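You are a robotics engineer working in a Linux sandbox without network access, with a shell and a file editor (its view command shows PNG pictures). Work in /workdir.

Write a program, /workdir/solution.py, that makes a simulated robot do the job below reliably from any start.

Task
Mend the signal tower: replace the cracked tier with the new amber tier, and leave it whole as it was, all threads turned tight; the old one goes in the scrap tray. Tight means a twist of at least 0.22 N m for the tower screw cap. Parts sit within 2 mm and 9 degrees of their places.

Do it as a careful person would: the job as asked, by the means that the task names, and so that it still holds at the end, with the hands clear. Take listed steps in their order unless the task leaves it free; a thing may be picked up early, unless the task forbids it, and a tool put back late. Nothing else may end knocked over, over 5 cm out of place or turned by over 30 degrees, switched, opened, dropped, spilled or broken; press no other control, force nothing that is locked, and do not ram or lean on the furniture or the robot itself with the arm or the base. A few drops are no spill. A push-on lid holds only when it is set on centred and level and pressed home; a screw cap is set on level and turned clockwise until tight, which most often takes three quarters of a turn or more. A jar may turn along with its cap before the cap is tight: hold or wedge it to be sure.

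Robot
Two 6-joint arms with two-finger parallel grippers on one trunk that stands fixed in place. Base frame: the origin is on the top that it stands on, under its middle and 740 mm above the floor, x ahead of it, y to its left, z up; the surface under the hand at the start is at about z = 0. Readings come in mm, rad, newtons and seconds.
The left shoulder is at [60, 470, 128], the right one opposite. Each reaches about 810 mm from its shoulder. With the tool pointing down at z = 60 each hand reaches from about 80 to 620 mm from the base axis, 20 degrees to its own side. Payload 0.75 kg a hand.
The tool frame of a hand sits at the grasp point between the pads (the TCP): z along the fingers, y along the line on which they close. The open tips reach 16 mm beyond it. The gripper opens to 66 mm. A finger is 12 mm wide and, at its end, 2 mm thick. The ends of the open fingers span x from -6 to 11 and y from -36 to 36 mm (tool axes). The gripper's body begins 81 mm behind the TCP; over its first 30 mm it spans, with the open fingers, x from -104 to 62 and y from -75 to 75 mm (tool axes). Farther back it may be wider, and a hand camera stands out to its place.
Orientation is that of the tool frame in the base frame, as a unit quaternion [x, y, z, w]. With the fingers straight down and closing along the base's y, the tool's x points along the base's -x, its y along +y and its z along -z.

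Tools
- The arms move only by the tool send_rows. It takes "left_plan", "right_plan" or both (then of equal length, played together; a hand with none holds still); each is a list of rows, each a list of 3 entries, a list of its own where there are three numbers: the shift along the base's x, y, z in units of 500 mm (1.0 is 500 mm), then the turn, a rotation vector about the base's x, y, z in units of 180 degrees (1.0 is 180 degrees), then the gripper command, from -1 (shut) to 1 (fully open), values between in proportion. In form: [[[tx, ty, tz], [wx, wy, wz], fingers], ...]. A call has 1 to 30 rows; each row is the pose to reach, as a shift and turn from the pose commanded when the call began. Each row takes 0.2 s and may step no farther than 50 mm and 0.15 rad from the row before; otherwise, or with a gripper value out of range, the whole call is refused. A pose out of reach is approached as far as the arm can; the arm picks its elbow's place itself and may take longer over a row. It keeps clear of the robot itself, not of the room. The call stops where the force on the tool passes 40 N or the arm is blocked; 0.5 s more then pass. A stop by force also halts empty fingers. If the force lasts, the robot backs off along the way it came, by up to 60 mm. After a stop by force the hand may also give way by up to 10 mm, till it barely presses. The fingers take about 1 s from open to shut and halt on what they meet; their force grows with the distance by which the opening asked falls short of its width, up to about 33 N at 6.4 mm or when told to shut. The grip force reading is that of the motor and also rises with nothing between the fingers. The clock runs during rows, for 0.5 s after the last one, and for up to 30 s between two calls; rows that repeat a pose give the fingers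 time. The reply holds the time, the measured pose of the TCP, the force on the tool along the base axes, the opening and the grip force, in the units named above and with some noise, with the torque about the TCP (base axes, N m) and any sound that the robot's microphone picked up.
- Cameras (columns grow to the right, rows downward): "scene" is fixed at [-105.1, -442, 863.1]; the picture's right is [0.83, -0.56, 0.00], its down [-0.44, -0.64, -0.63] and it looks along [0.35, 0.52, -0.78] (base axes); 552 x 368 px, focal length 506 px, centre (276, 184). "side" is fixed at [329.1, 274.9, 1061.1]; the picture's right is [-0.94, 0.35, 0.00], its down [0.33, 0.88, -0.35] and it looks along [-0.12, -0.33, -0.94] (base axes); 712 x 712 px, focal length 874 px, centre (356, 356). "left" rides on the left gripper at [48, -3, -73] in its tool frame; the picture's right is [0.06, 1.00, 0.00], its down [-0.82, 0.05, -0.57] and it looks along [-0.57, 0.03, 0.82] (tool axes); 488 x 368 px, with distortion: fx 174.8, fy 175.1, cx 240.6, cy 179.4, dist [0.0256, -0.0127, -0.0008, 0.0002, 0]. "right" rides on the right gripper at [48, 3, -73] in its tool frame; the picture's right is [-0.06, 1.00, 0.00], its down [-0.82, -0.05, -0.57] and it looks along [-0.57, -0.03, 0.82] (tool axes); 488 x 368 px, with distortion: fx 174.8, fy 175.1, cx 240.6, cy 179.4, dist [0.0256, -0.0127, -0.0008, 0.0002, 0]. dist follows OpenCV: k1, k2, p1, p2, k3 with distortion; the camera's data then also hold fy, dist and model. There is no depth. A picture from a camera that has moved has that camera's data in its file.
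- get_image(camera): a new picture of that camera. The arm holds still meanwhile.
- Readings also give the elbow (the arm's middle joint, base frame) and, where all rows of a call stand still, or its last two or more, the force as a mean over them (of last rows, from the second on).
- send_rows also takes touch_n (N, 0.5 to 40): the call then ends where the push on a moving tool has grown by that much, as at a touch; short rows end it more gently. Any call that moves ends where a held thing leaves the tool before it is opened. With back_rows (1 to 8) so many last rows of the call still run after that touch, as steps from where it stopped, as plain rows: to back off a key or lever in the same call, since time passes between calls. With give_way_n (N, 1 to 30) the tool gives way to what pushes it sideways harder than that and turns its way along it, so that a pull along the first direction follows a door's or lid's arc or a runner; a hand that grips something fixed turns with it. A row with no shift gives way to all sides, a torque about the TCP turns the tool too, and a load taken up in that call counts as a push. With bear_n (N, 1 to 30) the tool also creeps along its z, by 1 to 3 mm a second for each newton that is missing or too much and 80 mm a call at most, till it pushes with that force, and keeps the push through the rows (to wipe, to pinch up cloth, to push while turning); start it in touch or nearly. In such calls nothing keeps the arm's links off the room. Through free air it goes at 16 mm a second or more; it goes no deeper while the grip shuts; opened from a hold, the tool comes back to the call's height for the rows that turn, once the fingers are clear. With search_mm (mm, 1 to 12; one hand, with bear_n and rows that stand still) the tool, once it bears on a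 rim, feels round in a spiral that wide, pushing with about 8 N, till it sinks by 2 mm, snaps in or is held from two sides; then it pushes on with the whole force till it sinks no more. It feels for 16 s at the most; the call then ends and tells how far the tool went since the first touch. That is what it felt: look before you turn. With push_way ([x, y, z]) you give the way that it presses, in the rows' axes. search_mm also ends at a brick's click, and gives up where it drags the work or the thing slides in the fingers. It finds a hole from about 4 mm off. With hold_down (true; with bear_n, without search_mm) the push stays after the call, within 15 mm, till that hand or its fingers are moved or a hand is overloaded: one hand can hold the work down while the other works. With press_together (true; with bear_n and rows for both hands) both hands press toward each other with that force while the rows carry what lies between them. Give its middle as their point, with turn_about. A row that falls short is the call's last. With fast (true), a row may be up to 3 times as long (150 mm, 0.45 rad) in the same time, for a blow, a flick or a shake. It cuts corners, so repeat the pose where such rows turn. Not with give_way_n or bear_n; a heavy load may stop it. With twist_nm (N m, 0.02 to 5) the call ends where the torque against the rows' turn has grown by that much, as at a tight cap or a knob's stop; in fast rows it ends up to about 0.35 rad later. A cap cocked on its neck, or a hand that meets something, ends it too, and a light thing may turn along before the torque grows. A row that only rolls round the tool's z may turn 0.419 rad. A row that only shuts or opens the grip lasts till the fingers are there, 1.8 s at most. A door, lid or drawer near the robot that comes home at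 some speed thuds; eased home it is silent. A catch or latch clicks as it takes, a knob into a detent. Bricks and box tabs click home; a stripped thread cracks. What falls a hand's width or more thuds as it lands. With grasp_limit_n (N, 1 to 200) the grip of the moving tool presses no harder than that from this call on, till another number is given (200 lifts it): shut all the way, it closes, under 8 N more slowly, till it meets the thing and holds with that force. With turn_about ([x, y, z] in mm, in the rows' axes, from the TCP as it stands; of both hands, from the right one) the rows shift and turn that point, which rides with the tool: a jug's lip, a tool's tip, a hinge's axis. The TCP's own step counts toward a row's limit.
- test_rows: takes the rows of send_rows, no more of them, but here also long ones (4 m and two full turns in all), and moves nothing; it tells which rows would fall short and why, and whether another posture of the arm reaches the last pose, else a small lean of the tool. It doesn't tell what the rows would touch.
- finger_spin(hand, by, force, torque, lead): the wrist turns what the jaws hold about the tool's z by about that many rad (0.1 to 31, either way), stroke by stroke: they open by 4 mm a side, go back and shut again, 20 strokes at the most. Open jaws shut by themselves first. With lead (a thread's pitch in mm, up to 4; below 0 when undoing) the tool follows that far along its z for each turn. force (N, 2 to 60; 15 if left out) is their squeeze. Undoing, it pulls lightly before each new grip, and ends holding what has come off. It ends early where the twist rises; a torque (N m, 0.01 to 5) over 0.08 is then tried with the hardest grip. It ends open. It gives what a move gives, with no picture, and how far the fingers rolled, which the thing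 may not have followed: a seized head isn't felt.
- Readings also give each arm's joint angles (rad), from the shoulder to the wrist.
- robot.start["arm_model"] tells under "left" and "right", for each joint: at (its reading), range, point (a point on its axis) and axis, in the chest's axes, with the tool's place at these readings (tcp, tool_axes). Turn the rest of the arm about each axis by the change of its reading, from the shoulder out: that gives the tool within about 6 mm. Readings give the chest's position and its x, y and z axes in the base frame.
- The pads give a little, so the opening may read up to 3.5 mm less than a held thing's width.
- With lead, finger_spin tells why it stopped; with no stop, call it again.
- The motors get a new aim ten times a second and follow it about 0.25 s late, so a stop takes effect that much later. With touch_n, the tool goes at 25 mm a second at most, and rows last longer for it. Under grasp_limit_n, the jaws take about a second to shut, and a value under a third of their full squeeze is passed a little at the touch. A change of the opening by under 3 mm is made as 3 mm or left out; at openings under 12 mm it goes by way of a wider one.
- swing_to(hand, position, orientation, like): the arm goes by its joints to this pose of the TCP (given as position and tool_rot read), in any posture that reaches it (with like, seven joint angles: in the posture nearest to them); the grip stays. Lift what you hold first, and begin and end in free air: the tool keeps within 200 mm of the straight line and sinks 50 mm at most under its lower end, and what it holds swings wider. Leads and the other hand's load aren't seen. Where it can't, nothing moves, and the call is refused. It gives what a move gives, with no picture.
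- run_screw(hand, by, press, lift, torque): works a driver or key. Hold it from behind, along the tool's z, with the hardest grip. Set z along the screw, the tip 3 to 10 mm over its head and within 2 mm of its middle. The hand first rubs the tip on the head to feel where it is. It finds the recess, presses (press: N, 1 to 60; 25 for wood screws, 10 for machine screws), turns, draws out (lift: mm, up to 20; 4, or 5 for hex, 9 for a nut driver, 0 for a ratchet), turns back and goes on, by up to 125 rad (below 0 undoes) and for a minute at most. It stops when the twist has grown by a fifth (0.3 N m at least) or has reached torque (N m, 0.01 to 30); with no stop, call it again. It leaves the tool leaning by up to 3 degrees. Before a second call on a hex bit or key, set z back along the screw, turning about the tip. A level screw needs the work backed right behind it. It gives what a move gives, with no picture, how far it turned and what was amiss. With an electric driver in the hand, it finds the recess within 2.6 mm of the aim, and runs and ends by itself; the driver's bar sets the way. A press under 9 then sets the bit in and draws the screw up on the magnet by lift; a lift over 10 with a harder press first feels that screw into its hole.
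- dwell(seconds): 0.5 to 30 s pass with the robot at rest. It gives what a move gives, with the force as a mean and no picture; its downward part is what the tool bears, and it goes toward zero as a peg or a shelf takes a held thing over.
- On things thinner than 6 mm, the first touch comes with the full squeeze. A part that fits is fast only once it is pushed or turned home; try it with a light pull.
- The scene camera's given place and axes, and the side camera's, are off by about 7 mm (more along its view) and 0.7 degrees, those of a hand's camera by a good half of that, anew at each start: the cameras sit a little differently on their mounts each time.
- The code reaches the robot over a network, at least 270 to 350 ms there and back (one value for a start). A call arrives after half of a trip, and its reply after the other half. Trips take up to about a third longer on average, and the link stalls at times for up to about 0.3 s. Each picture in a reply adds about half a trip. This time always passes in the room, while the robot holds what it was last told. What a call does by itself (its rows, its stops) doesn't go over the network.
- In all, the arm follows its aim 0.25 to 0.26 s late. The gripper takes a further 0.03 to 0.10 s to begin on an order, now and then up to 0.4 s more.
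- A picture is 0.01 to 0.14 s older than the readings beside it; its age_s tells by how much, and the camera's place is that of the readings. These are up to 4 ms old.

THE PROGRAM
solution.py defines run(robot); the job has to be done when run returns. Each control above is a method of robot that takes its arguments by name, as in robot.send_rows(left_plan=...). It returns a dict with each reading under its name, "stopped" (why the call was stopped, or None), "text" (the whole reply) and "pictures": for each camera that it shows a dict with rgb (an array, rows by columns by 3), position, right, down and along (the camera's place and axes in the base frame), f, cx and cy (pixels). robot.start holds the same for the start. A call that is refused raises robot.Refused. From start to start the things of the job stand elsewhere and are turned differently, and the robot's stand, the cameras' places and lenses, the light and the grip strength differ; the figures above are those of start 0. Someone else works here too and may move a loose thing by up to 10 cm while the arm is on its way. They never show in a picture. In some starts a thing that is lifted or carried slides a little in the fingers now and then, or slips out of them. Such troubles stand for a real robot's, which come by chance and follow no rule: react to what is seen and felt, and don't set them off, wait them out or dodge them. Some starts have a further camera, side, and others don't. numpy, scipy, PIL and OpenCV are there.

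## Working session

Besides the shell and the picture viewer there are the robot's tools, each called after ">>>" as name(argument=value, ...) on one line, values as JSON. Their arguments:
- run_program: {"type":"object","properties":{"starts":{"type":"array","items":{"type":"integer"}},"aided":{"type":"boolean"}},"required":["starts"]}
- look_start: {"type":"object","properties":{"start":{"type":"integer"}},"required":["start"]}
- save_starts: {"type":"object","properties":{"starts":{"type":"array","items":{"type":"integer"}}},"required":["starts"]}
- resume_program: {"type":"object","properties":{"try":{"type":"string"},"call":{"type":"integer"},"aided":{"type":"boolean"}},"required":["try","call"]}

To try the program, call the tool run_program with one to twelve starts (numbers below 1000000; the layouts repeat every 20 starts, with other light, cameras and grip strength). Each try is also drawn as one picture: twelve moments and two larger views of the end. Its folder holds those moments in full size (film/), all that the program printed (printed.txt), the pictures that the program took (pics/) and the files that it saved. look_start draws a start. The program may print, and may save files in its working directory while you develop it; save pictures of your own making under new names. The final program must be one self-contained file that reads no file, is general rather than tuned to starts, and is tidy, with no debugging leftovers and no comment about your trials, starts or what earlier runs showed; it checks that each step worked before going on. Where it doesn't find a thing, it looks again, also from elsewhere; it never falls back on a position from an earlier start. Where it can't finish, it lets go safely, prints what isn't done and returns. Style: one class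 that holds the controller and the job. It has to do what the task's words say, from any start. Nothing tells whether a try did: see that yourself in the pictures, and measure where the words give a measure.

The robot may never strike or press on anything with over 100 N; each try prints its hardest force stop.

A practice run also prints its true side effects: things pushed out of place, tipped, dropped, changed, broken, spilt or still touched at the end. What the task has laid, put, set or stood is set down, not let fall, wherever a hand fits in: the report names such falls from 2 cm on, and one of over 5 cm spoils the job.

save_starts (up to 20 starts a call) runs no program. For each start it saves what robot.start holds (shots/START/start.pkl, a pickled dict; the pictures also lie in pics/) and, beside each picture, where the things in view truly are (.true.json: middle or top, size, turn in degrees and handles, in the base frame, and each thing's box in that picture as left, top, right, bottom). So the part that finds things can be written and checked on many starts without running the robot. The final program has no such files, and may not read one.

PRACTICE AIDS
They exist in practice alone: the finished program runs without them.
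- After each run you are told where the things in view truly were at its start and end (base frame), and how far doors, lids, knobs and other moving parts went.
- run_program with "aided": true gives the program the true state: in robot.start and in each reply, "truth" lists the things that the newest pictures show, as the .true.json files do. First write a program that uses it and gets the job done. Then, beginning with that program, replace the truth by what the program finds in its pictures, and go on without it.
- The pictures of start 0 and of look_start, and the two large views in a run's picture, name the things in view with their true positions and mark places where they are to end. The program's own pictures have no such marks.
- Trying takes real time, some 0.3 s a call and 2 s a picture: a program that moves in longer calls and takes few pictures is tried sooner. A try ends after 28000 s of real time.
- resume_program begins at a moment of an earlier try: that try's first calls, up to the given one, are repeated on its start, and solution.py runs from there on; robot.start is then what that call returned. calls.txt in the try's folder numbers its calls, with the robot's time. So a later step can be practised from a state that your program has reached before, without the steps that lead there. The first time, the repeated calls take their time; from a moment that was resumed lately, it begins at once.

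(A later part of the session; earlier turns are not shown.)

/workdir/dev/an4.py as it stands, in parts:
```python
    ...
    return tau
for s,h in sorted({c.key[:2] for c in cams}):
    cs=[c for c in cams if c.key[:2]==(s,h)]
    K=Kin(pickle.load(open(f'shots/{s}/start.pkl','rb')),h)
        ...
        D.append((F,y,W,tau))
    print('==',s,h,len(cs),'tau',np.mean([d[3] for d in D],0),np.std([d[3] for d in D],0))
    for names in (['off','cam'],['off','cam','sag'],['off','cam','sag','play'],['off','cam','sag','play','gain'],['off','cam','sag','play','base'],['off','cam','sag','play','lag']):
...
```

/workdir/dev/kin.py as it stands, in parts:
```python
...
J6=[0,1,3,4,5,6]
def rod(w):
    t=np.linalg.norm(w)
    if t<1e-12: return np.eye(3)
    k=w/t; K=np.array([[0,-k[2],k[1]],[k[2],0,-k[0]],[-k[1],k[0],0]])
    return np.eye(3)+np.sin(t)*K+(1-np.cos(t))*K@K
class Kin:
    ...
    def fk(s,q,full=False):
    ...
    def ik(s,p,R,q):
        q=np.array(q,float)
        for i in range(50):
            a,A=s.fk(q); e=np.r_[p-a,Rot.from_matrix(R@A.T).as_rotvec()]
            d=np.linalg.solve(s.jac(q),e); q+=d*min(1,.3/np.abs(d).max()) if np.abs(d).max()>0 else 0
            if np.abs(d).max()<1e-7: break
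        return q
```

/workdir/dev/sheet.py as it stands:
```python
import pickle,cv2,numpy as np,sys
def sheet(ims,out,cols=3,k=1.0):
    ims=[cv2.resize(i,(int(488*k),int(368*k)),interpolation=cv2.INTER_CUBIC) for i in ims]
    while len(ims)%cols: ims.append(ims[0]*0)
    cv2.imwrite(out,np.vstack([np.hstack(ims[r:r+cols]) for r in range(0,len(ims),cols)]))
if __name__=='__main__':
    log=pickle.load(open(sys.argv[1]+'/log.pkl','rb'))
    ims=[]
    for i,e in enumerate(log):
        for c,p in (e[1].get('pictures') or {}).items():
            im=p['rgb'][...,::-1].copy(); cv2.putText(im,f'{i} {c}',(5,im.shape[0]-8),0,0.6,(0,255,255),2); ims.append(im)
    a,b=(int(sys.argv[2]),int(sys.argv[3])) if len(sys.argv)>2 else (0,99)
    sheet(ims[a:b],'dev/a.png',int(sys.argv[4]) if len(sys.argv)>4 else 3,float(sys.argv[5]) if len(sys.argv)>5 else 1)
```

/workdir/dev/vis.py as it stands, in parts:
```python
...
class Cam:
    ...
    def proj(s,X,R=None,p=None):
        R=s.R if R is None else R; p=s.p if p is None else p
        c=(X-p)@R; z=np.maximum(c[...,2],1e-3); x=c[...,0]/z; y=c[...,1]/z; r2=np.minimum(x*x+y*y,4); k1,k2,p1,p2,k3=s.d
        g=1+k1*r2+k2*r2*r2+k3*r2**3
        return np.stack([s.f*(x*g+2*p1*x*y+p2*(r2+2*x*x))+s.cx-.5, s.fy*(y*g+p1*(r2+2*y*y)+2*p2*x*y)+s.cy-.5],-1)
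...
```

```bash
cd /workdir; cat > dev/an6.py <<'E'
import pickle,sys; sys.path.insert(0,'dev')
from kin import *
np.set_printoptions(precision=2, suppress=True, linewidth=200)
import PIL.Image
rows=[]
for s,h in ((8,'right'),(8,'left'),(15,'right'),(0,'right')):
    st=pickle.load(open(f'shots/{s}/start.pkl','rb')); K=Kin(st,h)
    log=pickle.load(open(f'runs/003_start{s}/log.pkl','rb'))
    qp=None; D=[]
    for tag,r,cmd in log:
        if 'time' not in r: continue
        q=np.array(r[h+'_joint angles'])[J6]; p=np.array(r[h+'_position']); R=Rot.from_quat(r[h+'_tool_rot']).as_matrix()
        qc=K.ik(*cmd[h],q); qm=K.ik(p,R,q)
        if qp is not None and np.abs(qc-qp).max()>1e-5:
            D.append((tag,np.degrees(qc-qp),np.degrees(qm-qc),q))
            if s==8 and h=='left' and tag in('step','back','off'): print(tag,'dqc',D[-1][1],'lag',D[-1][2],r[h+'_contact_force'],r[h+'_wrist_torque'])
        qp=qc
    dq=np.array([d[1] for d in D]); lag=np.array([d[2] for d in D])
    print(s,h)
    for j in range(6):
        a=lag[dq[:,j]>4,j]; b=lag[dq[:,j]<-4,j]
        print('  j',j,'up %.2f+-%.2f  down %.2f+-%.2f'%(a.mean(),a.std(),b.mean(),b.std()),len(a),len(b))
E
python3 dev/an6.py
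```

```text
8 right
  j 0 up -0.04+-0.30  down 0.09+-0.13 9 12
  j 1 up -0.54+-0.27  down 1.06+-0.37 17 17
  j 2 up 0.08+-0.35  down 1.09+-0.53 24 26
  j 3 up 0.05+-0.36  down 0.30+-0.43 17 14
  j 4 up -0.46+-0.28  down 0.07+-0.38 21 19
  j 5 up -0.20+-0.39  down 0.17+-0.47 24 21
off dqc [ -3.64   3.57   0.28   1.09  -4.19 -19.75] lag [ 0.08 -0.6   1.33  0.57 -0.16  0.23] [-3.2, 8.4, -3.3] [0.21, -0.01, -0.03]
back dqc [ 2.39 -1.24  1.95  0.   -0.71  2.39] lag [-0.31  0.55  0.78  0.61 -0.19 -0.07] [3.3, -9.3, 5.9] [0.22, 0.0, -0.01]
off dqc [ 2.43 -1.01  1.57  0.   -0.56  2.43] lag [-0.24  1.6   0.2   0.59  0.12 -0.01] [3.7, -12.5, 4.6] [0.21, 0.0, -0.03]
back dqc [-2.43  1.01 -1.57 -0.    0.56 -2.43] lag [ 0.14  0.59  1.51  0.56 -0.48  0.36] [-1.4, 6.0, -5.3] [-0.13, -0.09, 0.03]
off dqc [-0.59 -4.59  6.99 -0.   -2.4  -0.59] lag [ 0.19  1.33  0.86  0.57 -0.16  0.31] [2.1, -12.5, 4.2] [0.21, 0.0, 0.0]
back dqc [ 0.59  4.59 -6.99  0.    2.4   0.59] lag [-0.35 -0.74  1.75  0.61 -0.61 -0.11] [-2.2, 11.7, -6.3] [-0.21, -0.09, -0.02]
off dqc [ 0.54  5.14 -8.23  0.    3.09  0.54] lag [-0.25 -0.92  2.07  0.64 -0.92 -0.07] [-2.0, 13.8, -5.9] [-0.19, -0.1, -0.04]
back dqc [-0.54 -5.14  8.23 -0.   -3.09 -0.54] lag [0.12 1.69 0.4  0.67 0.02 0.36] [2.8, -14.4, 4.5] [0.21, 0.0, 0.03]
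off dqc [ 0.    0.98 -5.43  0.    4.45  0.  ] lag [ 0.09  0.77  1.61  0.6  -0.36  0.36] [-1.0, 3.7, -5.4] [-0.21, -0.14, 0.03]
back dqc [-0.   -0.98  5.43 -0.   -4.45 -0.  ] lag [-0.03  1.4   0.52  0.66  0.19  0.21] [3.7, -15.7, 5.1] [0.21, 0.02, -0.01]
step dqc [-0.12  0.06 -0.09 -0.    0.03 -0.12] lag [0.09 1.35 0.61 0.66 0.15 0.33] [3.1, -14.0, 4.2] [0.23, -0.03, -0.03]
step dqc [-0.12  0.06 -0.09 -0.    0.03 -0.12] lag [0.17 1.28 0.71 0.66 0.12 0.41] [0.8, -3.5, -1.6] [-0.05, -0.05, 0.0]
step dqc [-0.12  0.06 -0.09 -0.    0.03 -0.12] lag [0.07 1.31 0.65 0.65 0.16 0.22] [0.3, -5.0, -0.2] [0.13, -0.02, 0.01]
step dqc [-0.12  0.06 -0.09 -0.    0.03 -0.12] lag [0.06 1.27 0.68 0.65 0.17 0.21] [-0.4, -1.5, -2.4] [0.06, 0.0, 0.01]
step dqc [-0.12  0.06 -0.09 -0.    0.03 -0.12] lag [0.09 1.2  0.83 0.64 0.09 0.24] [0.1, 0.0, -2.7] [0.06, -0.06, 0.03]
step dqc [-0.12  0.06 -0.09 -0.    0.03 -0.12] lag [0.09 1.13 0.89 0.64 0.1  0.24] [-2.1, 1.1, -2.8] [0.17, -0.03, 0.04]
step dqc [-0.03 -0.24  0.38 -0.   -0.14 -0.03] lag [0.04 1.39 0.47 0.64 0.26 0.19] [1.4, -6.3, 1.1] [0.12, -0.03, 0.04]
step dqc [-0.03 -0.24  0.37 -0.   -0.13 -0.03] lag [-0.02  1.59  0.32  0.63  0.2   0.13] [3.0, -14.2, 4.6] [0.22, -0.01, 0.0]
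step dqc [-0.03 -0.24  0.37 -0.   -0.13 -0.03] lag [ 0.01  1.83 -0.05  0.63  0.34  0.16] [3.5, -13.2, 3.9] [0.21, -0.01, -0.02]
step dqc [-0.03 -0.24  0.37 -0.   -0.13 -0.03] lag [-0.04  1.71  0.13  0.63  0.28  0.11] [3.2, -15.7, 4.7] [0.23, -0.01, 0.05]
step dqc [-0.03 -0.24  0.37 -0.   -0.13 -0.03] lag [-0.17  1.8  -0.    0.71  0.26 -0.02] [3.3, -13.8, 5.1] [0.16, 0.02, -0.02]
step dqc [-0.03 -0.23  0.36 -0.   -0.13 -0.03] lag [-0.2   1.62  0.18  0.71  0.25 -0.04] [3.7, -14.2, 3.4] [0.18, 0.01, -0.02]
8 left
  j 0 up -0.29+-0.36  down 0.00+-0.35 11 8
  j 1 up -0.65+-0.43  down 1.20+-0.44 13 10
  j 2 up -0.14+-0.65  down 0.80+-0.80 19 23
  j 3 up 0.48+-0.28  down 0.69+-0.39 9 9
  j 4 up 0.18+-0.67  down 0.78+-0.65 15 16
  j 5 up -0.35+-0.52  down -0.00+-0.36 17 18
15 right
  j 0 up 0.02+-0.20  down 0.23+-0.22 10 12
  j 1 up -0.37+-0.56  down 1.35+-0.62 19 19
  j 2 up -0.04+-0.32  down 1.06+-0.71 26 27
  j 3 up -0.08+-0.37  down 0.22+-0.41 17 15
  j 4 up -0.56+-0.36  down 0.29+-0.33 22 20
  j 5 up -0.12+-0.35  down 0.17+-0.42 23 21
0 right
  j 0 up -0.63+-0.40  down -0.74+-0.45 9 12
  j 1 up -1.03+-0.49  down 0.87+-0.44 14 16
  j 2 up -0.74+-0.49  down 0.42+-0.34 23 23
  j 3 up 0.87+-0.50  down 1.55+-0.91 17 15
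  j 4 up 0.79+-0.82  down 1.86+-1.12 21 18
  j 5 up -1.31+-1.01  down -0.42+-0.68 23 23
```

```bash
cd /workdir; cat > dev/an7.py <<'E'
import pickle,sys; sys.path.insert(0,'dev')
from fit import *
cams,G=pickle.load(open('dev/cal.pkl','rb'))
ims=[]
for key in ((0,'right'),(8,'left'),(15,'right')):
    c=[c for c in cams if c.key[:2]==key][0]; h=key[1]
    p=np.array(c.rep[h+'_position']); R=Rot.from_quat(c.rep[h+'_tool_rot']).as_matrix()
    print((c.p0-p)@R,(R.T@c.R0).round(3).tolist())
    k=7; x0,y0=130,120
    im=cv2.resize(c.rgb[y0:y0+70,x0:x0+225,::-1],None,fx=k,fy=k,interpolation=cv2.INTER_CUBIC)
    im=(255*(im/255)**.6).astype(np.uint8)
    for X in ([6,33,16],[-6,33,16],[6,-33,16],[-6,-33,16],[0,0,0],[0,0,16],[6,35,16],[6,-35,16]):
        u=c.proj(p+R@np.array(X,float),c.R0,c.p0); cv2.circle(im,tuple(((u-[x0,y0]+.5)*k).astype(int)),4,(0,0,255),-1)
    ims.append(im)
cv2.imwrite('dev/a.png',np.vstack(ims))
E
python3 dev/an7.py
```

```text
[ 47.12292631   3.35188321 -72.83745393] [[-0.059, -0.816, -0.575], [0.998, -0.048, -0.034], [0.0, -0.576, 0.817]]
[ 47.13077363  -2.61362142 -71.82944494] [[0.058, -0.817, -0.574], [0.998, 0.048, 0.033], [0.001, -0.575, 0.818]]
[ 45.75332495   3.46295191 -71.37584479] [[-0.058, -0.817, -0.573], [0.998, -0.049, -0.032], [-0.002, -0.574, 0.819]]
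```

View /workdir/dev/a.png

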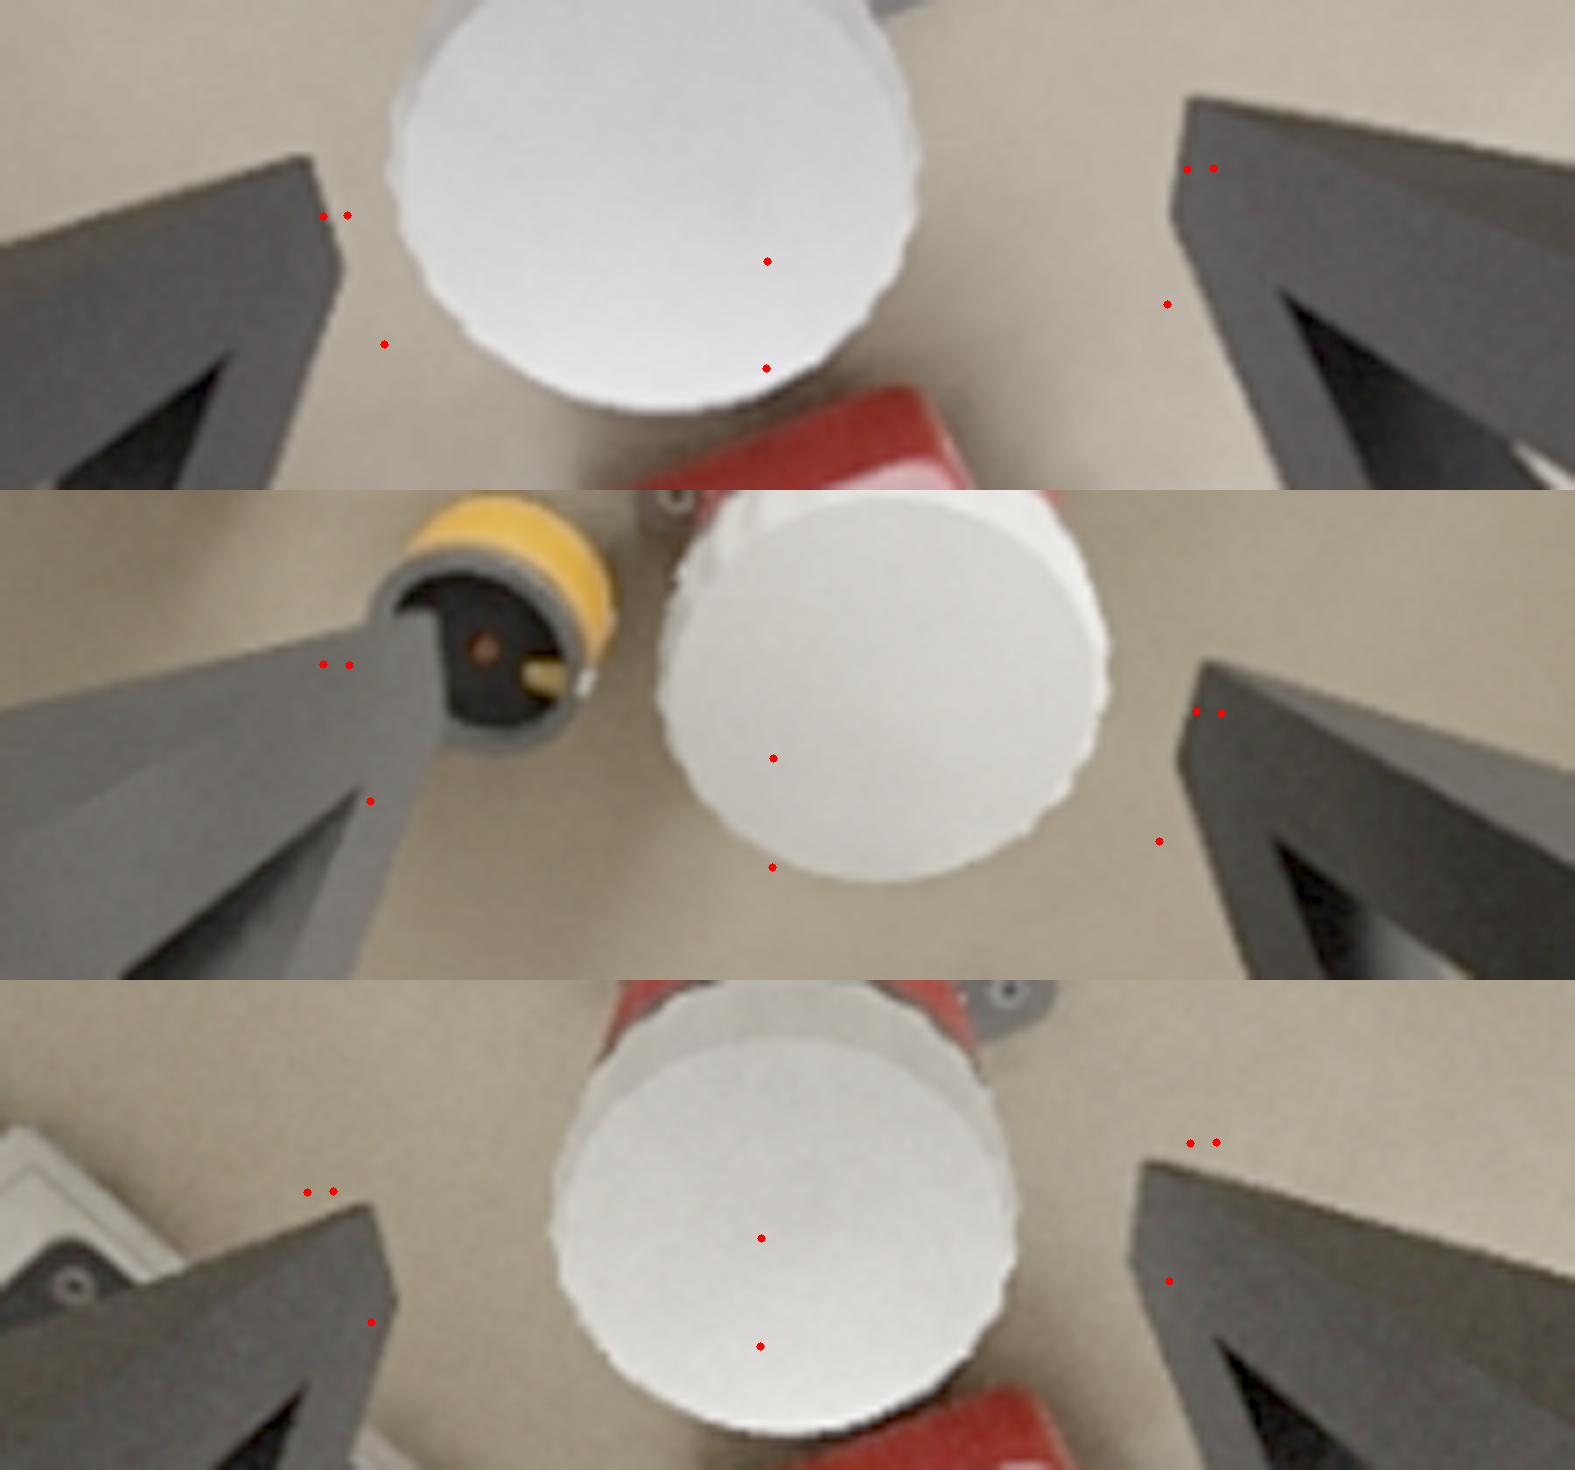

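```bash
cd /workdir; cat > dev/an8.py <<'E'
exec(open('dev/an4.py').read().split("    print('=='")[0].replace("for s,h in sorted({c.key[:2] for c in cams}):","OUT={}\nfor s,h in sorted({c.key[:2] for c in cams}):")+'''
    sel=[i for i,c in enumerate(cs) if c.key[3]!='rand' or np.hypot(*(c.p-c.org)[:2])<170]
    names=['off','cam']; sig=np.array([1.5]*6+[.4]*3+[4,4,8])
    A=np.vstack([D[i][2]@np.hstack([D[i][0][n] for n in names]) for i in sel])/3; b=np.concatenate([D[i][2]@D[i][1] for i in sel])/3
    x=np.linalg.solve(A.T@A+np.diag(1/sig**2),A.T@b); OUT[s,h]=x.round(2).tolist(); print(len(sel),np.sqrt(np.mean((A@x-b)**2))*3)
print(OUT)
''')
E
python3 dev/an8.py
```

```text
24 1.9626846137809741
26 2.489068238102
25 1.9425979384741292
26 2.521123289939772
24 1.8366872689170162
{(0, 'right'): [0.13, -0.82, -0.46, 1.87, -1.2, -2.68, -0.31, 0.46, 0.08, 0.79, 0.95, 2.82], (8, 'left'): [-0.23, -0.88, 0.04, 2.29, -1.12, -1.99, -0.3, -0.17, 0.1, -3.62, 2.93, -11.97], (8, 'right'): [0.92, -0.68, -0.14, -0.13, -1.89, 1.98, -0.48, -0.38, -0.12, 2.27, -3.02, -3.01], (15, 'left'): [0.7, -0.52, 0.05, -0.54, -1.48, 0.39, 0.48, -0.32, -0.22, -5.23, 4.16, -2.46], (15, 'right'): [0.53, -0.39, 0.52, -1.48, -0.82, -2.42, -0.12, 0.27, -0.04, -0.11, 0.66, -15.62]}
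```

```bash
cd /workdir; cat > dev/ctl.py <<'E'
import pickle, time
import numpy as np
from types import SimpleNamespace as NS
exec(open('/dev/null').read())
np.set_printoptions(precision=2, suppress=True, linewidth=200)
DOWN = np.diag([-1., 1., -1.])
def rz(a): return Rot.from_euler('z', a, degrees=True).as_matrix()
def ry(a): return Rot.from_euler('y', a, degrees=True).as_matrix()
def rx(a): return Rot.from_euler('x', a, degrees=True).as_matrix()
def rv(R): return Rot.from_matrix(R).as_rotvec()
FR = np.radians([.15, .8, .45, .1, .25, .15])
class Dev:
    def __init__(s, robot, off, model):
        s.r = robot; s.last = robot.start; s.log = []; s.out = open('out.txt', 'w')
        s.K = {h: Kin({'arm_model': model}, h) for h in ('left', 'right')}
        s.off = {h: np.radians(off.get(h, [0]*6)) for h in s.K}
        s.lag = {h: np.zeros(6) for h in s.K}; s.g = {h: 1. for h in s.K}
    def say(s, *a): print(*a, file=s.out, flush=True)
    def q(s, h):
        return s.K[h].ik(np.array(s.last[h+'_position'], float), Rot.from_quat(s.last[h+'_tool_rot']).as_matrix(), np.array(s.last[h+'_joint angles'])[J6])
    def pose(s, h): return s.K[h].fk(s.q(h)+s.off[h])
    def note(s, tag, rep, h=None, goal=None):
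        if 'right_position' in rep: s.last = rep
        s.log.append((tag, rep))
        if h:
            p, R = s.pose(h)
            e = f'err {p-goal[0]} {np.degrees(rv(R@goal[1].T))}' if goal else f'z {np.degrees(R[:2,2])}'
            s.say(len(s.log), tag, rep['time'], p.round(1), 'yaw %.0f' % np.degrees(np.arctan2(-R[1,0], -R[0,0])), e, 'F', rep[h+'_contact_force'], 'T', rep[h+'_wrist_torque'], 'w', rep[h+'_grip_width'], rep[h+'_gripper_force'], rep['stopped'] or '')
            extra = [l for l in rep['text'].split('\n') if not l.startswith(('left', 'right', 'chest', 'time'))]
            if extra: s.say('    ', extra)
        return rep
    def truth(s, *names):
        s.say('    ', [(t['name'], t['centre'], t['yaw'], t['tilt']) for t in s.log[-1][1].get('truth', []) if t['name'].startswith(names) and 'centre' in t])
    def move(s, h, p=None, R=None, g=None, step=25, turn=.12, hold=1, tag='move', **kw):
        K = s.K[h]; q = s.q(h); c, C = s.pose(h); lag = s.lag[h].copy()
        p = c if p is None else np.array(p, float); R = C if R is None else R
        if g is not None: s.g[h] = g
        d = p-c; w = rv(R@C.T)
        n = int(max(1, np.ceil(np.linalg.norm(d)/step), np.ceil(np.linalg.norm(w)/turn)))
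        p0, R0 = K.fk(q-lag); rows = []; q0 = q
        for i in range(1, n+1):
            qk = K.ik(c+d*i/n, rod(w*i/n)@C, q+s.off[h])-s.off[h]
            lag = np.clip(lag-8*(qk-q), -FR, FR); q = qk
            a, A = K.fk(q-lag); rows.append([list((a-p0)/500), list(rv(A@R0.T)/np.pi), s.g[h]])
        rows += [rows[-1]]*hold
        rep = s.r.send_rows(**{h+'_plan': rows}, **kw)
        s.note(tag, rep, h, (p, R))
        s.lag[h] = np.zeros(6) if rep['stopped'] else np.clip(lag+s.q(h)-q, -FR, FR)
        return rep
    def settle(s, h, p, R, n=3, **kw):
        for i in range(n+1):
            s.move(h, p, R, tag='settle', **kw); a, A = s.pose(h)
            if np.linalg.norm((a-p)*[1, 1, .5]) < .6 and np.linalg.norm(rv(A@R.T)) < .01: break
    def raw(s, h, rows, tag='raw', **kw):
        return s.note(tag, s.r.send_rows(**{h+'_plan': [[list(np.array(a, float)/500), list(np.array(b, float)/180), s.g[h]] for a, b in rows]}, **kw), h)
    def grip(s, h, g, **kw):
        s.g[h] = g; return s.raw(h, [([0]*3, [0]*3)]*2, 'grip', **kw)
    def pic(s, cam, tag='pic'):
        return s.note(tag, s.r.get_image(camera=cam))
    def save(s):
        pickle.dump(s.log, open('log.pkl', 'wb'))
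E
sed -i "/dev\/null/d" dev/ctl.py
python3 -c "
import pickle
print('MODEL0 =',pickle.load(open('shots/0/start.pkl','rb'))['arm_model'])" > dev/model0.py
cat > dev/e3.py <<'E'
def run(robot):
    d = Dev(robot, {'right': [0.13, -0.82, -0.46, 1.87, -1.2, -2.68], 'left': [0, -.7, 0, 0, -1.3, 0]}, MODEL0)
    T = np.array([220, -50, 0.]); h = 'right'; R = rz(0)@DOWN
    try:
        d.move('left', [220, 200, 330], DOWN)
        d.move('left', [220, 130, 150], rz(-90)@ry(-50)@DOWN)
        d.settle(h, T+[0, 0, 225], R); d.pic(h); d.pic('left')
        d.settle(h, T+[0, 0, 186], R); d.pic(h); d.pic('left')
        d.grip(h, -1); d.pic(h); d.truth('tower', 'red')
        for k in range(4):
            d.note('spin', robot.finger_spin(hand=h, by=-3.0, force=30, lead=-2), h); d.pic('left'); d.truth('tower', 'red')
            if d.last[h+'_grip_width'] < 57: break
        d.pic(h)
    finally:
        d.save()
E
cat dev/kin.py dev/model0.py dev/ctl.py dev/e3.py > solution.py
```

```text
(no output)
```

>>> run_program(starts=[0], aided=true)

```text
start 0: the program ran to its end; ended at 203 s after 22 calls; force stops 0; side effects: tw red is still touched; tw cap is still touched; picture: runs/004_start0/film.png
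truly, at the start (base frame, mm): green tier middle [220.0, -50.0, 65.0], turned -90.0 degrees; amber tier middle [101.0, -24.0, 23.0], turned 144.0 degrees; red tier middle [220.0, -50.0, 145.0], turned -90.0 degrees; tower screw cap middle [220.0, -50.0, 177.0], turned -90.0 degrees; cracked tier middle [220.0, -50.0, 105.0], turned -90.0 degrees; scrap top [270.0, 190.0, 4.0], turned -87.0 degrees; scrap tray middle [270.0, 190.0, 20.0], turned -87.0 degrees; purple tier middle [330.0, -275.0, 23.0], turned -20.0 degrees; signal tower leaflet middle [551.0, 72.0, 133.0], turned -74.0 degrees; blue tier middle [260.0, -350.0, 23.0], turned -120.0 degrees
truly, at the end (base frame, mm): green tier middle [220.0, -50.0, 65.0], turned -87.0 degrees; amber tier middle [101.0, -24.0, 23.0], turned 144.0 degrees; red tier middle [220.0, -50.0, 145.0], turned -85.0 degrees; tower screw cap middle [220.0, -50.0, 177.0], turned -66.0 degrees; cracked tier middle [220.0, -50.0, 105.0], turned -83.0 degrees; scrap top [270.0, 190.0, 4.0], turned -87.0 degrees; scrap tray middle [270.0, 190.0, 20.0], turned -87.0 degrees; purple tier middle [330.0, -275.0, 23.0], turned -20.0 degrees; signal tower leaflet middle [551.0, 72.0, 133.0], turned -74.0 degrees; blue tier middle [260.0, -350.0, 23.0], turned -120.0 degrees
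```

```bash
cd /workdir; cat runs/004_start0/out.txt; python3 dev/sheet.py runs/004_start0 0 6
```

```text
1 move 1.6 [220.1 199.8 329.4] yaw 0 err [ 0.07 -0.2  -0.57] [0.23 0.01 0.  ] F [4.0, -8.9, 5.9] T [0.17, 0.14, 0.03] w 65.9 0.1 
2 move 5.7 [216.9 134.4 149.2] yaw -89 err [-3.13  4.43 -0.79] [ 0.36  1.43 -1.01] F [-0.3, -1.8, 3.3] T [0.03, -0.18, 0.17] w 65.9 0.0 
3 settle 7.9 [218.5 -51.8 224.2] yaw 0 err [-1.48 -1.84 -0.8 ] [-0.14 -0.22  0.23] F [0.8, 1.4, 4.6] T [-0.19, 0.13, 0.03] w 65.9 0.0 
4 settle 9.2 [218.5 -51.4 220.7] yaw -0 err [-1.46 -1.38 -4.32] [-0.48 -0.09 -0.01] F [-3.0, -7.1, -1.9] T [0.03, 0.02, 0.03] w 65.9 0.0 
5 settle 10.4 [220.5 -49.5 224.3] yaw -0 err [ 0.54  0.46 -0.75] [-0.14 -0.1  -0.1 ] F [-5.2, -11.4, -5.3] T [0.18, -0.15, 0.0] w 65.9 0.1 
6 settle 11.7 [220.4 -49.4 224.2] yaw -0 err [ 0.44  0.57 -0.84] [-0.13  0.01 -0.1 ] F [1.1, 3.0, -0.6] T [0.12, -0.09, 0.03] w 65.9 0.1 
9 settle 14.2 [219.3 -50.5 180.2] yaw -0 err [-0.75 -0.51 -5.77] [-0.46  0.48 -0.02] F [4.4, 11.5, 2.3] T [-0.22, 0.02, -0.08] w 65.9 0.0 
10 settle 15.5 [219.1 -51.1 183.1] yaw -0 err [-0.87 -1.07 -2.89] [-0.47  0.37 -0.01] F [-0.4, -0.4, -5.2] T [0.23, 0.0, -0.01] w 65.9 0.1 
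11 settle 16.8 [220.3 -50.  185.7] yaw -0 err [ 0.3  -0.02 -0.34] [-0.02 -0.1  -0.  ] F [0.6, -0.3, -3.2] T [-0.11, 0.08, -0.01] w 65.9 0.0 
14 grip 19.8 [220.6 -49.8 185.7] yaw -0 z [ 0.33 -0.02] F [-1.0, -0.1, -0.3] T [-0.06, -0.09, 0.04] w 53.3 33.0 
     [('red tier', [220.0, -50.0, 145.0], -90.0, 0), ('tower screw cap', [220.0, -50.0, 177.0], -90.0, 0)]
16 spin 68.3 [221.5 -50.5 151.9] yaw 117 z [1.8  0.97] F [0.7, -0.8, -0.2] T [0.12, -0.04, 0.05] w 65.9 0.0 it turns too hard, or the strokes slip, at about 1.32 N m
     ['fingers rolled: -0.855', 'strokes: 3', 'stopped: it turns too hard, or the strokes slip, at about 1.32 N m']
     [('red tier', [220.0, -50.0, 145.0], -90.0, 0), ('tower screw cap', [220.0, -50.0, 177.0], -88.0, 0)]
18 spin 144.9 [228.4 -31.6 154.1] yaw -113 z [1.61 0.74] F [1.5, 6.5, 2.8] T [-0.25, 0.01, 0.01] w 65.9 0.1 
     ['fingers rolled: -1.99', 'strokes: 6']
     [('red tier', [220.0, -50.0, 145.0], -77.0, 0), ('tower screw cap', [220.0, -50.0, 177.0], -31.0, 0)]
20 spin 201.5 [228.3 -32.9 147.9] yaw -113 z [2.29 0.1 ] F [-2.4, -7.6, -3.5] T [0.54, 0.12, -0.06] w 45.9 32.0 the arm has no room for the strokes
     ['fingers rolled: -0.052', 'strokes: 3', 'stopped: the arm has no room for the strokes']
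     [('red tier', [220.0, -50.0, 145.0], -85.0, 0), ('tower screw cap', [220.0, -50.0, 177.0], -66.0, 0)]
```

View /workdir/dev/a.png

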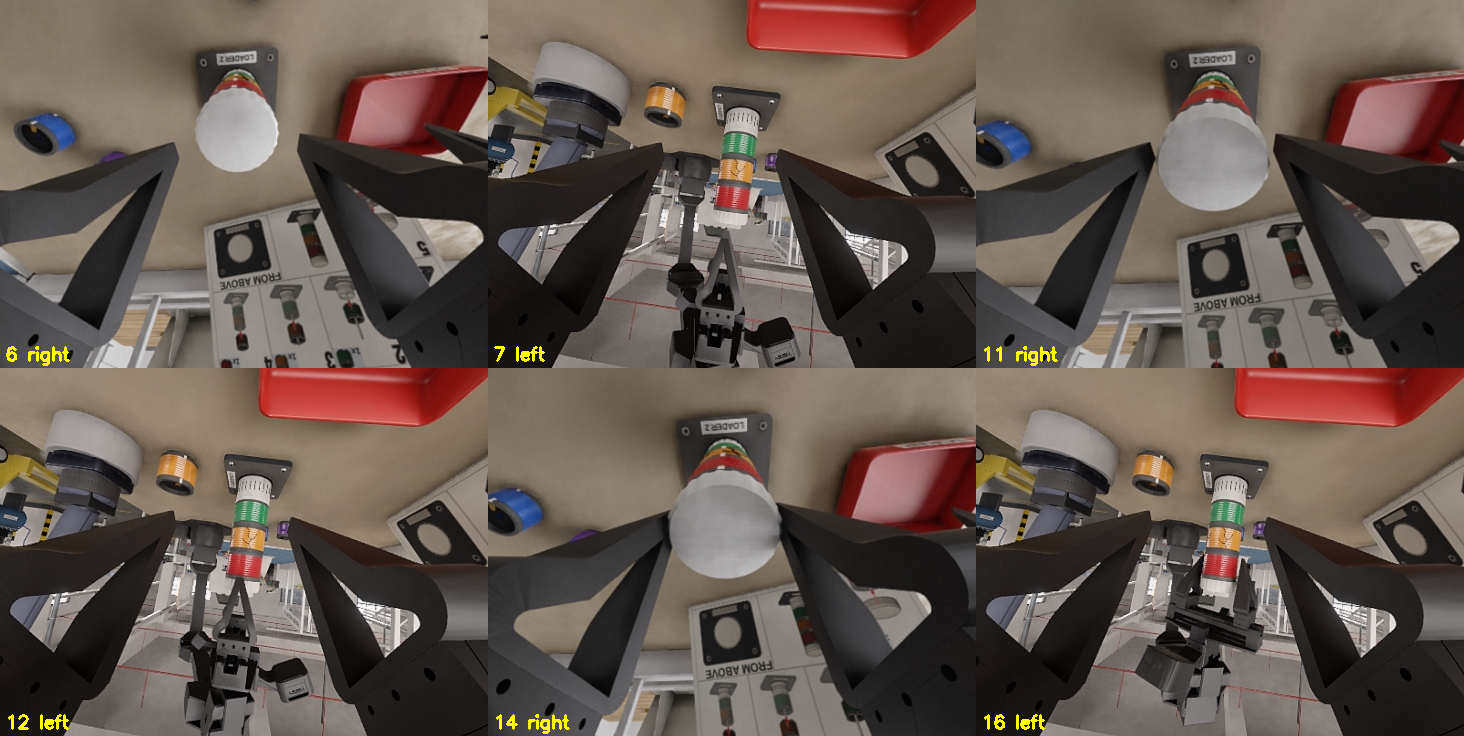

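```bash
cd /workdir; sed -n 12,17p runs/004_start0/calls.txt; cat > dev/e4.py <<'E'
def run(robot):
    d = Dev(robot, {'right': [0.13, -0.82, -0.46, 1.87, -1.2, -2.68], 'left': [0, -.7, 0, 0, -1.3, 0]}, MODEL0)
    T = np.array([220, -50, 0.]); h = 'right'; R = rz(0)@DOWN
    try:
        d.move(h, T+[0, 0, 186], rz(-70)@DOWN); d.settle(h, T+[0, 0, 186], rz(-70)@DOWN)
        d.grip(h, -1); d.pic(h); d.truth('tower', 'red')
        for k in range(5):
            d.raw(h, [([0, 0, 0], [0, 0, 4])]); d.pic(h); d.truth('tower', 'red')
        for k in range(9):
            d.raw(h, [([0, 0, .1*i], [0, 0, 6*i]) for i in range(1, 6)]); d.pic('left'); d.truth('tower', 'red')
        p, R = d.pose(h)
        for k in range(4):
            d.raw(h, [([0, 0, 2*i], [0, 0, 0]) for i in range(1, 4)]); d.pic('left'); d.truth('tower', 'red')
        d.pic(h)
    finally:
        d.save()
E
cat dev/kin.py dev/model0.py dev/ctl.py dev/e4.py > solution.py
```

```text
12 17.1 s get_image
13 17.6 s get_image
14 19.8 s send_rows
15 20.1 s get_image
16 68.3 s finger_spin
17 68.6 s get_image
```

>>> resume_program(try="runs/004_start0", call=11, aided=true)

```text
start 0: the program ran to its end; ended at 66 s after 44 calls; force stops 2, the hardest at 45 N; side effects: none; picture: runs/005_start0/film.png
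truly, at the start (base frame, mm): green tier middle [220.0, -50.0, 65.0], turned -90.0 degrees; amber tier middle [101.0, -24.0, 23.0], turned 144.0 degrees; red tier middle [220.0, -50.0, 145.0], turned -90.0 degrees; tower screw cap middle [220.0, -50.0, 177.0], turned -90.0 degrees; cracked tier middle [220.0, -50.0, 105.0], turned -90.0 degrees; scrap top [270.0, 190.0, 4.0], turned -87.0 degrees; scrap tray middle [270.0, 190.0, 20.0], turned -87.0 degrees; purple tier middle [330.0, -275.0, 23.0], turned -20.0 degrees; signal tower leaflet middle [551.0, 72.0, 133.0], turned -74.0 degrees; blue tier middle [260.0, -350.0, 23.0], turned -120.0 degrees
truly, at the end (base frame, mm): green tier middle [220.0, -50.0, 65.0], turned -90.0 degrees; amber tier middle [101.0, -24.0, 23.0], turned 144.0 degrees; red tier middle [220.0, -50.0, 145.0], turned -89.0 degrees; tower screw cap middle [220.0, -50.0, 177.0], turned 32.0 degrees; cracked tier middle [220.0, -50.0, 105.0], turned -90.0 degrees; scrap top [270.0, 190.0, 4.0], turned -87.0 degrees; scrap tray middle [270.0, 190.0, 20.0], turned -87.0 degrees; purple tier middle [330.0, -275.0, 23.0], turned -20.0 degrees; signal tower leaflet middle [551.0, 72.0, 133.0], turned -74.0 degrees; blue tier middle [260.0, -350.0, 23.0], turned -120.0 degrees
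```

```bash
cd /workdir; cat runs/005_start0/out.txt | sed -e "s/'red tier', \[220.0, -50.0, 145.0\]/red/; s/'tower screw cap'/cap/" | paste -sd' ' | sed -E 's/ ([0-9]+ (raw|grip|settle|move))/\n\1/g; s/  +/ /g'; python3 dev/sheet.py runs/005_start0 5 11
```

```text
1 move 20.1 [220.6 -49.5 201.1] yaw -70 err [ 0.55 0.54 15.1 ] [-1.37 -2.85 0.19] F [-3.3, -9.6, -4.2] T [0.16, -0.04, 0.03] w 65.9 0.1 
2 settle 21.4 [220.4 -47.9 186.6] yaw -71 err [0.37 2.14 0.6 ] [ 0.12 -0.29 -0.73] F [3.2, 9.0, 3.2] T [-0.21, 0.03, 0.0] w 65.9 0.1 
3 settle 22.7 [219.5 -49.4 182.8] yaw -70 err [-0.47 0.63 -3.23] [-0.22 0.36 0.24] F [3.9, 12.0, 2.0] T [-0.2, 0.03, -0.02] w 65.9 0.0 
4 settle 23.9 [218.5 -50.7 183.1] yaw -70 err [-1.48 -0.68 -2.89] [-0.56 0.48 0.25] F [-0.2, -0.8, -5.5] T [0.21, -0.05, 0.03] w 65.9 0.1 
5 settle 25.2 [220.4 -50. 185.9] yaw -70 err [ 0.4 -0.03 -0.14] [-0.06 -0.18 0.09] F [-1.0, 0.5, -4.2] T [-0.15, 0.12, -0.01] w 65.9 0.1 
6 grip 27.2 [220.3 -50. 186.2] yaw -70 z [ 0.18 -0.05] F [-3.2, -3.5, -5.4] T [0.09, -0.12, 0.02] w 52.9 32.6 [(red, -90.0, 0), (cap, [220.0, -50.0, 177.0], -90.0, 0)]
8 raw 28.7 [220.3 -50. 186.2] yaw -69 z [ 0.2 -0.05] F [-2.2, 0.0, 0.2] T [-0.03, -0.01, -0.65] w 52.9 32.8 [(red, -90.0, 0), (cap, [220.0, -50.0, 177.0], -89.0, 0)]
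10 raw 30.3 [220.2 -49.5 186.2] yaw -66 z [-0.15 0.15] F [-2.6, 0.5, -0.4] T [-0.16, -0.02, -0.8] w 52.9 32.6 [(red, -90.0, 0), (cap, [220.0, -50.0, 177.0], -88.0, 0)]
12 raw 31.9 [219.4 -47.7 186.1] yaw -61 z [-0.12 0.49] F [-1.0, 6.3, -0.2] T [-0.15, -0.06, -0.73] w 52.9 33.0 [(red, -90.0, 0), (cap, [220.0, -50.0, 177.0], -88.0, 0)]
14 raw 33.5 [218.3 -46.6 186.2] yaw -57 z [-0.41 1.01] F [-1.3, 10.0, 0.2] T [-0.07, -0.01, -0.66] w 52.5 31.6 [(red, -90.0, 0), (cap, [220.0, -50.0, 177.0], -88.0, 0)]
16 raw 35.0 [217.2 -45.1 186.3] yaw -53 z [-0.5 1.23] F [-1.5, 10.1, -0.5] T [-0.12, 0.07, -0.85] w 52.5 31.6 [(red, -90.0, 0), (cap, [220.0, -50.0, 177.0], -88.0, 0)]
18 raw 37.4 [205.1 -44.1 186.8] yaw -20 z [-2.21 1.72] F [-8.6, 3.4, 0.3] T [0.21, -0.06, -0.39] w 45.9 32.3 [(red, -90.0, 0), (cap, [220.0, -50.0, 177.0], -79.0, 0)]
20 raw 39.8 [204.2 -52.7 186.6] yaw 9 z [-3.36 0.42] F [-12.1, -7.5, 2.5] T [-0.89, -0.06, -0.4] w 45.9 32.4 [(red, -90.0, 0), (cap, [220.0, -50.0, 177.0], -50.0, 0)]
22 raw 42.2 [207.9 -60. 187.4] yaw 39 z [-4.11 -0.98] F [-19.7, -30.9, -1.0] T [-0.55, -0.8, -0.35] w 45.9 32.9 [(red, -90.0, 0), (cap, [220.0, -50.0, 177.0], -20.0, 0)]
24 raw 44.1 [209.7 -62.2 187.5] yaw 46 z [-4.3 -1.24] F [-1.6, -5.6, -2.6] T [0.04, 0.16, 0.13] w 45.9 32.8 stopped in row 3 (right hand): the force on the tool passed its limit at 45 N (the readings are from after the stop); the commanded pose is now the measured one ['stops so far: 1, the hardest at 45 N', 'stopped in row 3 (right hand): the force on the tool passed its limit at 45 N (the readings are from after the stop); the commanded pose is now the measured one'] [(red, -90.0, 0), (cap, [220.0, -50.0, 177.0], -13.0, 0)]
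26 raw 46.5 [216.3 -65.9 187.5] yaw 74 z [-2.44 -2.4 ] F [3.6, -6.8, 0.6] T [-0.01, 0.89, -0.18] w 45.5 31.3 ['stops so far: 1, the hardest at 45 N'] [(red, -89.0, 0), (cap, [220.0, -50.0, 177.0], 15.0, 0)]
28 raw 48.8 [224.7 -66.8 187.2] yaw 103 z [ 0.43 -2.83] F [12.4, 2.1, -0.1] T [-0.55, 1.07, -0.31] w 45.1 31.1 ['stops so far: 1, the hardest at 45 N'] [(red, -89.0, 0), (cap, [220.0, -50.0, 177.0], 43.0, 0)]
30 raw 51.3 [232.5 -63.3 186.3] yaw 132 z [ 3.6 -1.28] F [21.4, 18.2, 8.2] T [-0.49, 0.57, -0.46] w 45.1 29.7 ['stops so far: 1, the hardest at 45 N'] [(red, -89.0, 0), (cap, [220.0, -50.0, 177.0], 71.0, 0)]
32 raw 53.5 [237.7 -60.5 186.1] yaw 147 z [4.96 0.43] F [1.2, -3.5, 2.6] T [0.17, -0.03, 0.07] w 42.5 20.1 stopped in row 5 (right hand): the force on the tool passed its limit at 40 N (the readings are from after the stop); the commanded pose is now the measured one ['stops so far: 2, the hardest at 45 N', 'stopped in row 5 (right hand): the force on the tool passed its limit at 40 N (the readings are from after the stop); the commanded pose is now the measured one'] [(red, -89.0, 0), (cap, [220.0, -50.0, 177.0], 75.0, 0)]
34 raw 56.5 [253.4 -60.6 187.9] yaw 175 z [6.63 3.56] F [-1.2, -3.0, -0.6] T [-0.11, 0.02, 0.03] w 0.0 24.9 stopped in row 5 (right hand): the held thing left the tool; the commanded pose is now the measured one ['stops so far: 2, the hardest at 45 N', 'stopped in row 5 (right hand): the held thing left the tool; the commanded pose is now the measured one'] [(red, -89.0, 0), (cap, [220.0, -50.0, 177.0], 32.0, 0)]
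36 raw 58.5 [253.4 -60.7 190.5] yaw 175 z [6.63 3.56] F [-3.5, -6.6, -5.2] T [0.14, -0.11, 0.04] w 0.0 24.7 ['stops so far: 2, the hardest at 45 N'] [(red, -89.0, 0), (cap, [220.0, -50.0, 177.0], 32.0, 0)]
38 raw 60.5 [253.1 -60.8 195.8] yaw 175 z [6.51 3.45] F [-3.8, -5.0, -4.9] T [0.15, -0.13, 0.04] w 0.0 25.5 ['stops so far: 2, the hardest at 45 N'] [(red, -89.0, 0), (cap, [220.0, -50.0, 177.0], 32.0, 0)]
40 raw 62.4 [253.2 -60. 202.1] yaw 175 z [6.62 3.55] F [-2.1, -6.0, -4.7] T [0.19, -0.13, 0.01] w 0.0 24.8 ['stops so far: 2, the hardest at 45 N'] [(red, -89.0, 0), (cap, [220.0, -50.0, 177.0], 32.0, 0)]
42 raw 64.4 [253.4 -60.2 208.2] yaw 175 z [6.51 3.45] F [-2.2, -6.5, -4.6] T [0.15, -0.1, 0.0] w 0.0 25.1 ['stops so far: 2, the hardest at 45 N'] [(red, -89.0, 0), (cap, [220.0, -50.0, 177.0], 32.0, 0)]
```

View /workdir/dev/a.png

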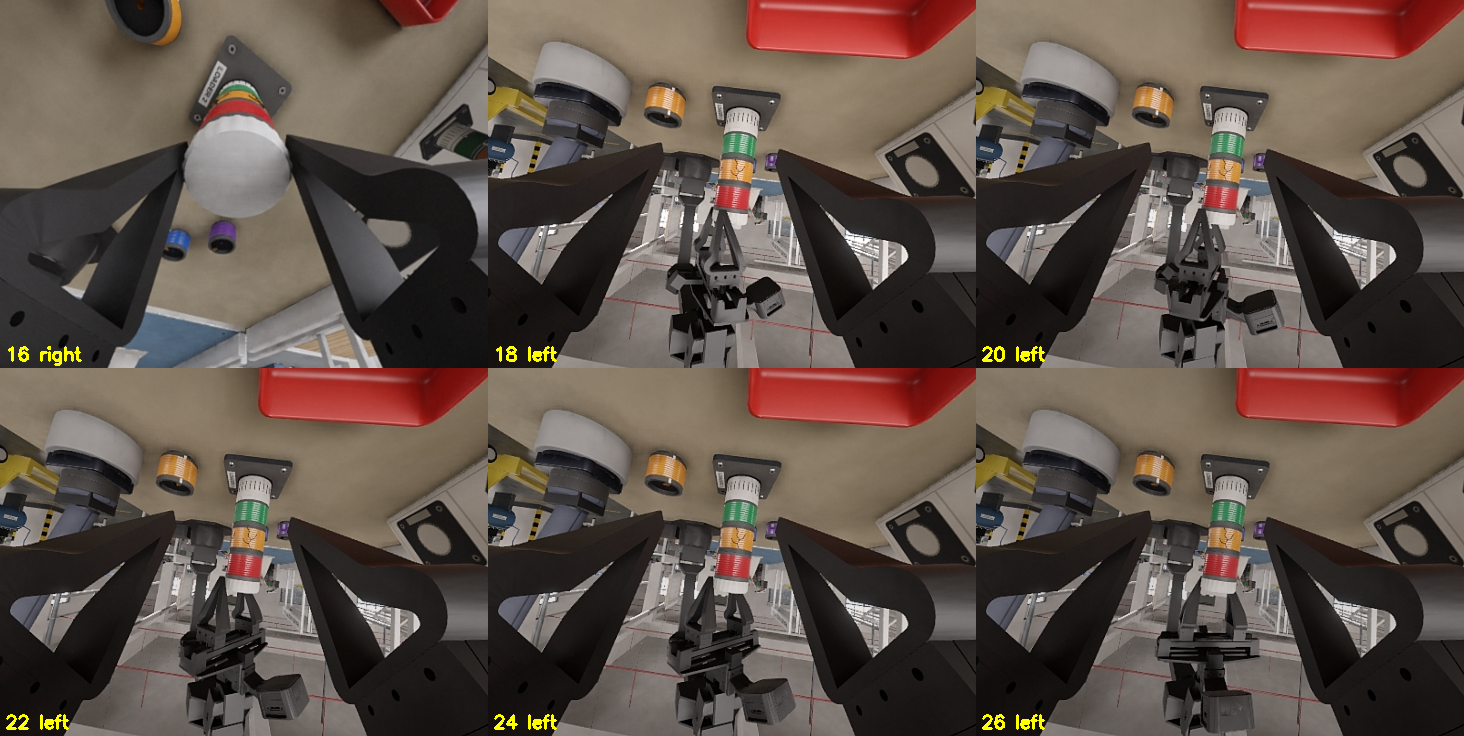

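```bash
cd /workdir; python3 -c "
import pickle,cv2,numpy as np
def crop(run,i,cam,x0,y0,x1,y1,k):
    log=pickle.load(open(f'runs/{run}_start0/log.pkl','rb'))
    im=cv2.resize(log[i][1]['pictures'][cam]['rgb'][y0:y1,x0:x1,::-1],None,fx=k,fy=k,interpolation=cv2.INTER_CUBIC)
    return (255*(im/255)**.7).astype(np.uint8)
a=np.hstack([crop('004',12,'left',210,170,290,260,6),crop('005',26,'left',210,170,290,260,6),crop('005',18,'left',210,170,290,260,6)])
b=np.hstack([crop('005',6,'right',160,90,320,220,4.5),crop('005',16,'right',160,90,320,220,4.5)])
cv2.imwrite('dev/a.png',np.vstack([a,b]))
"
```

```text
(no output)
```

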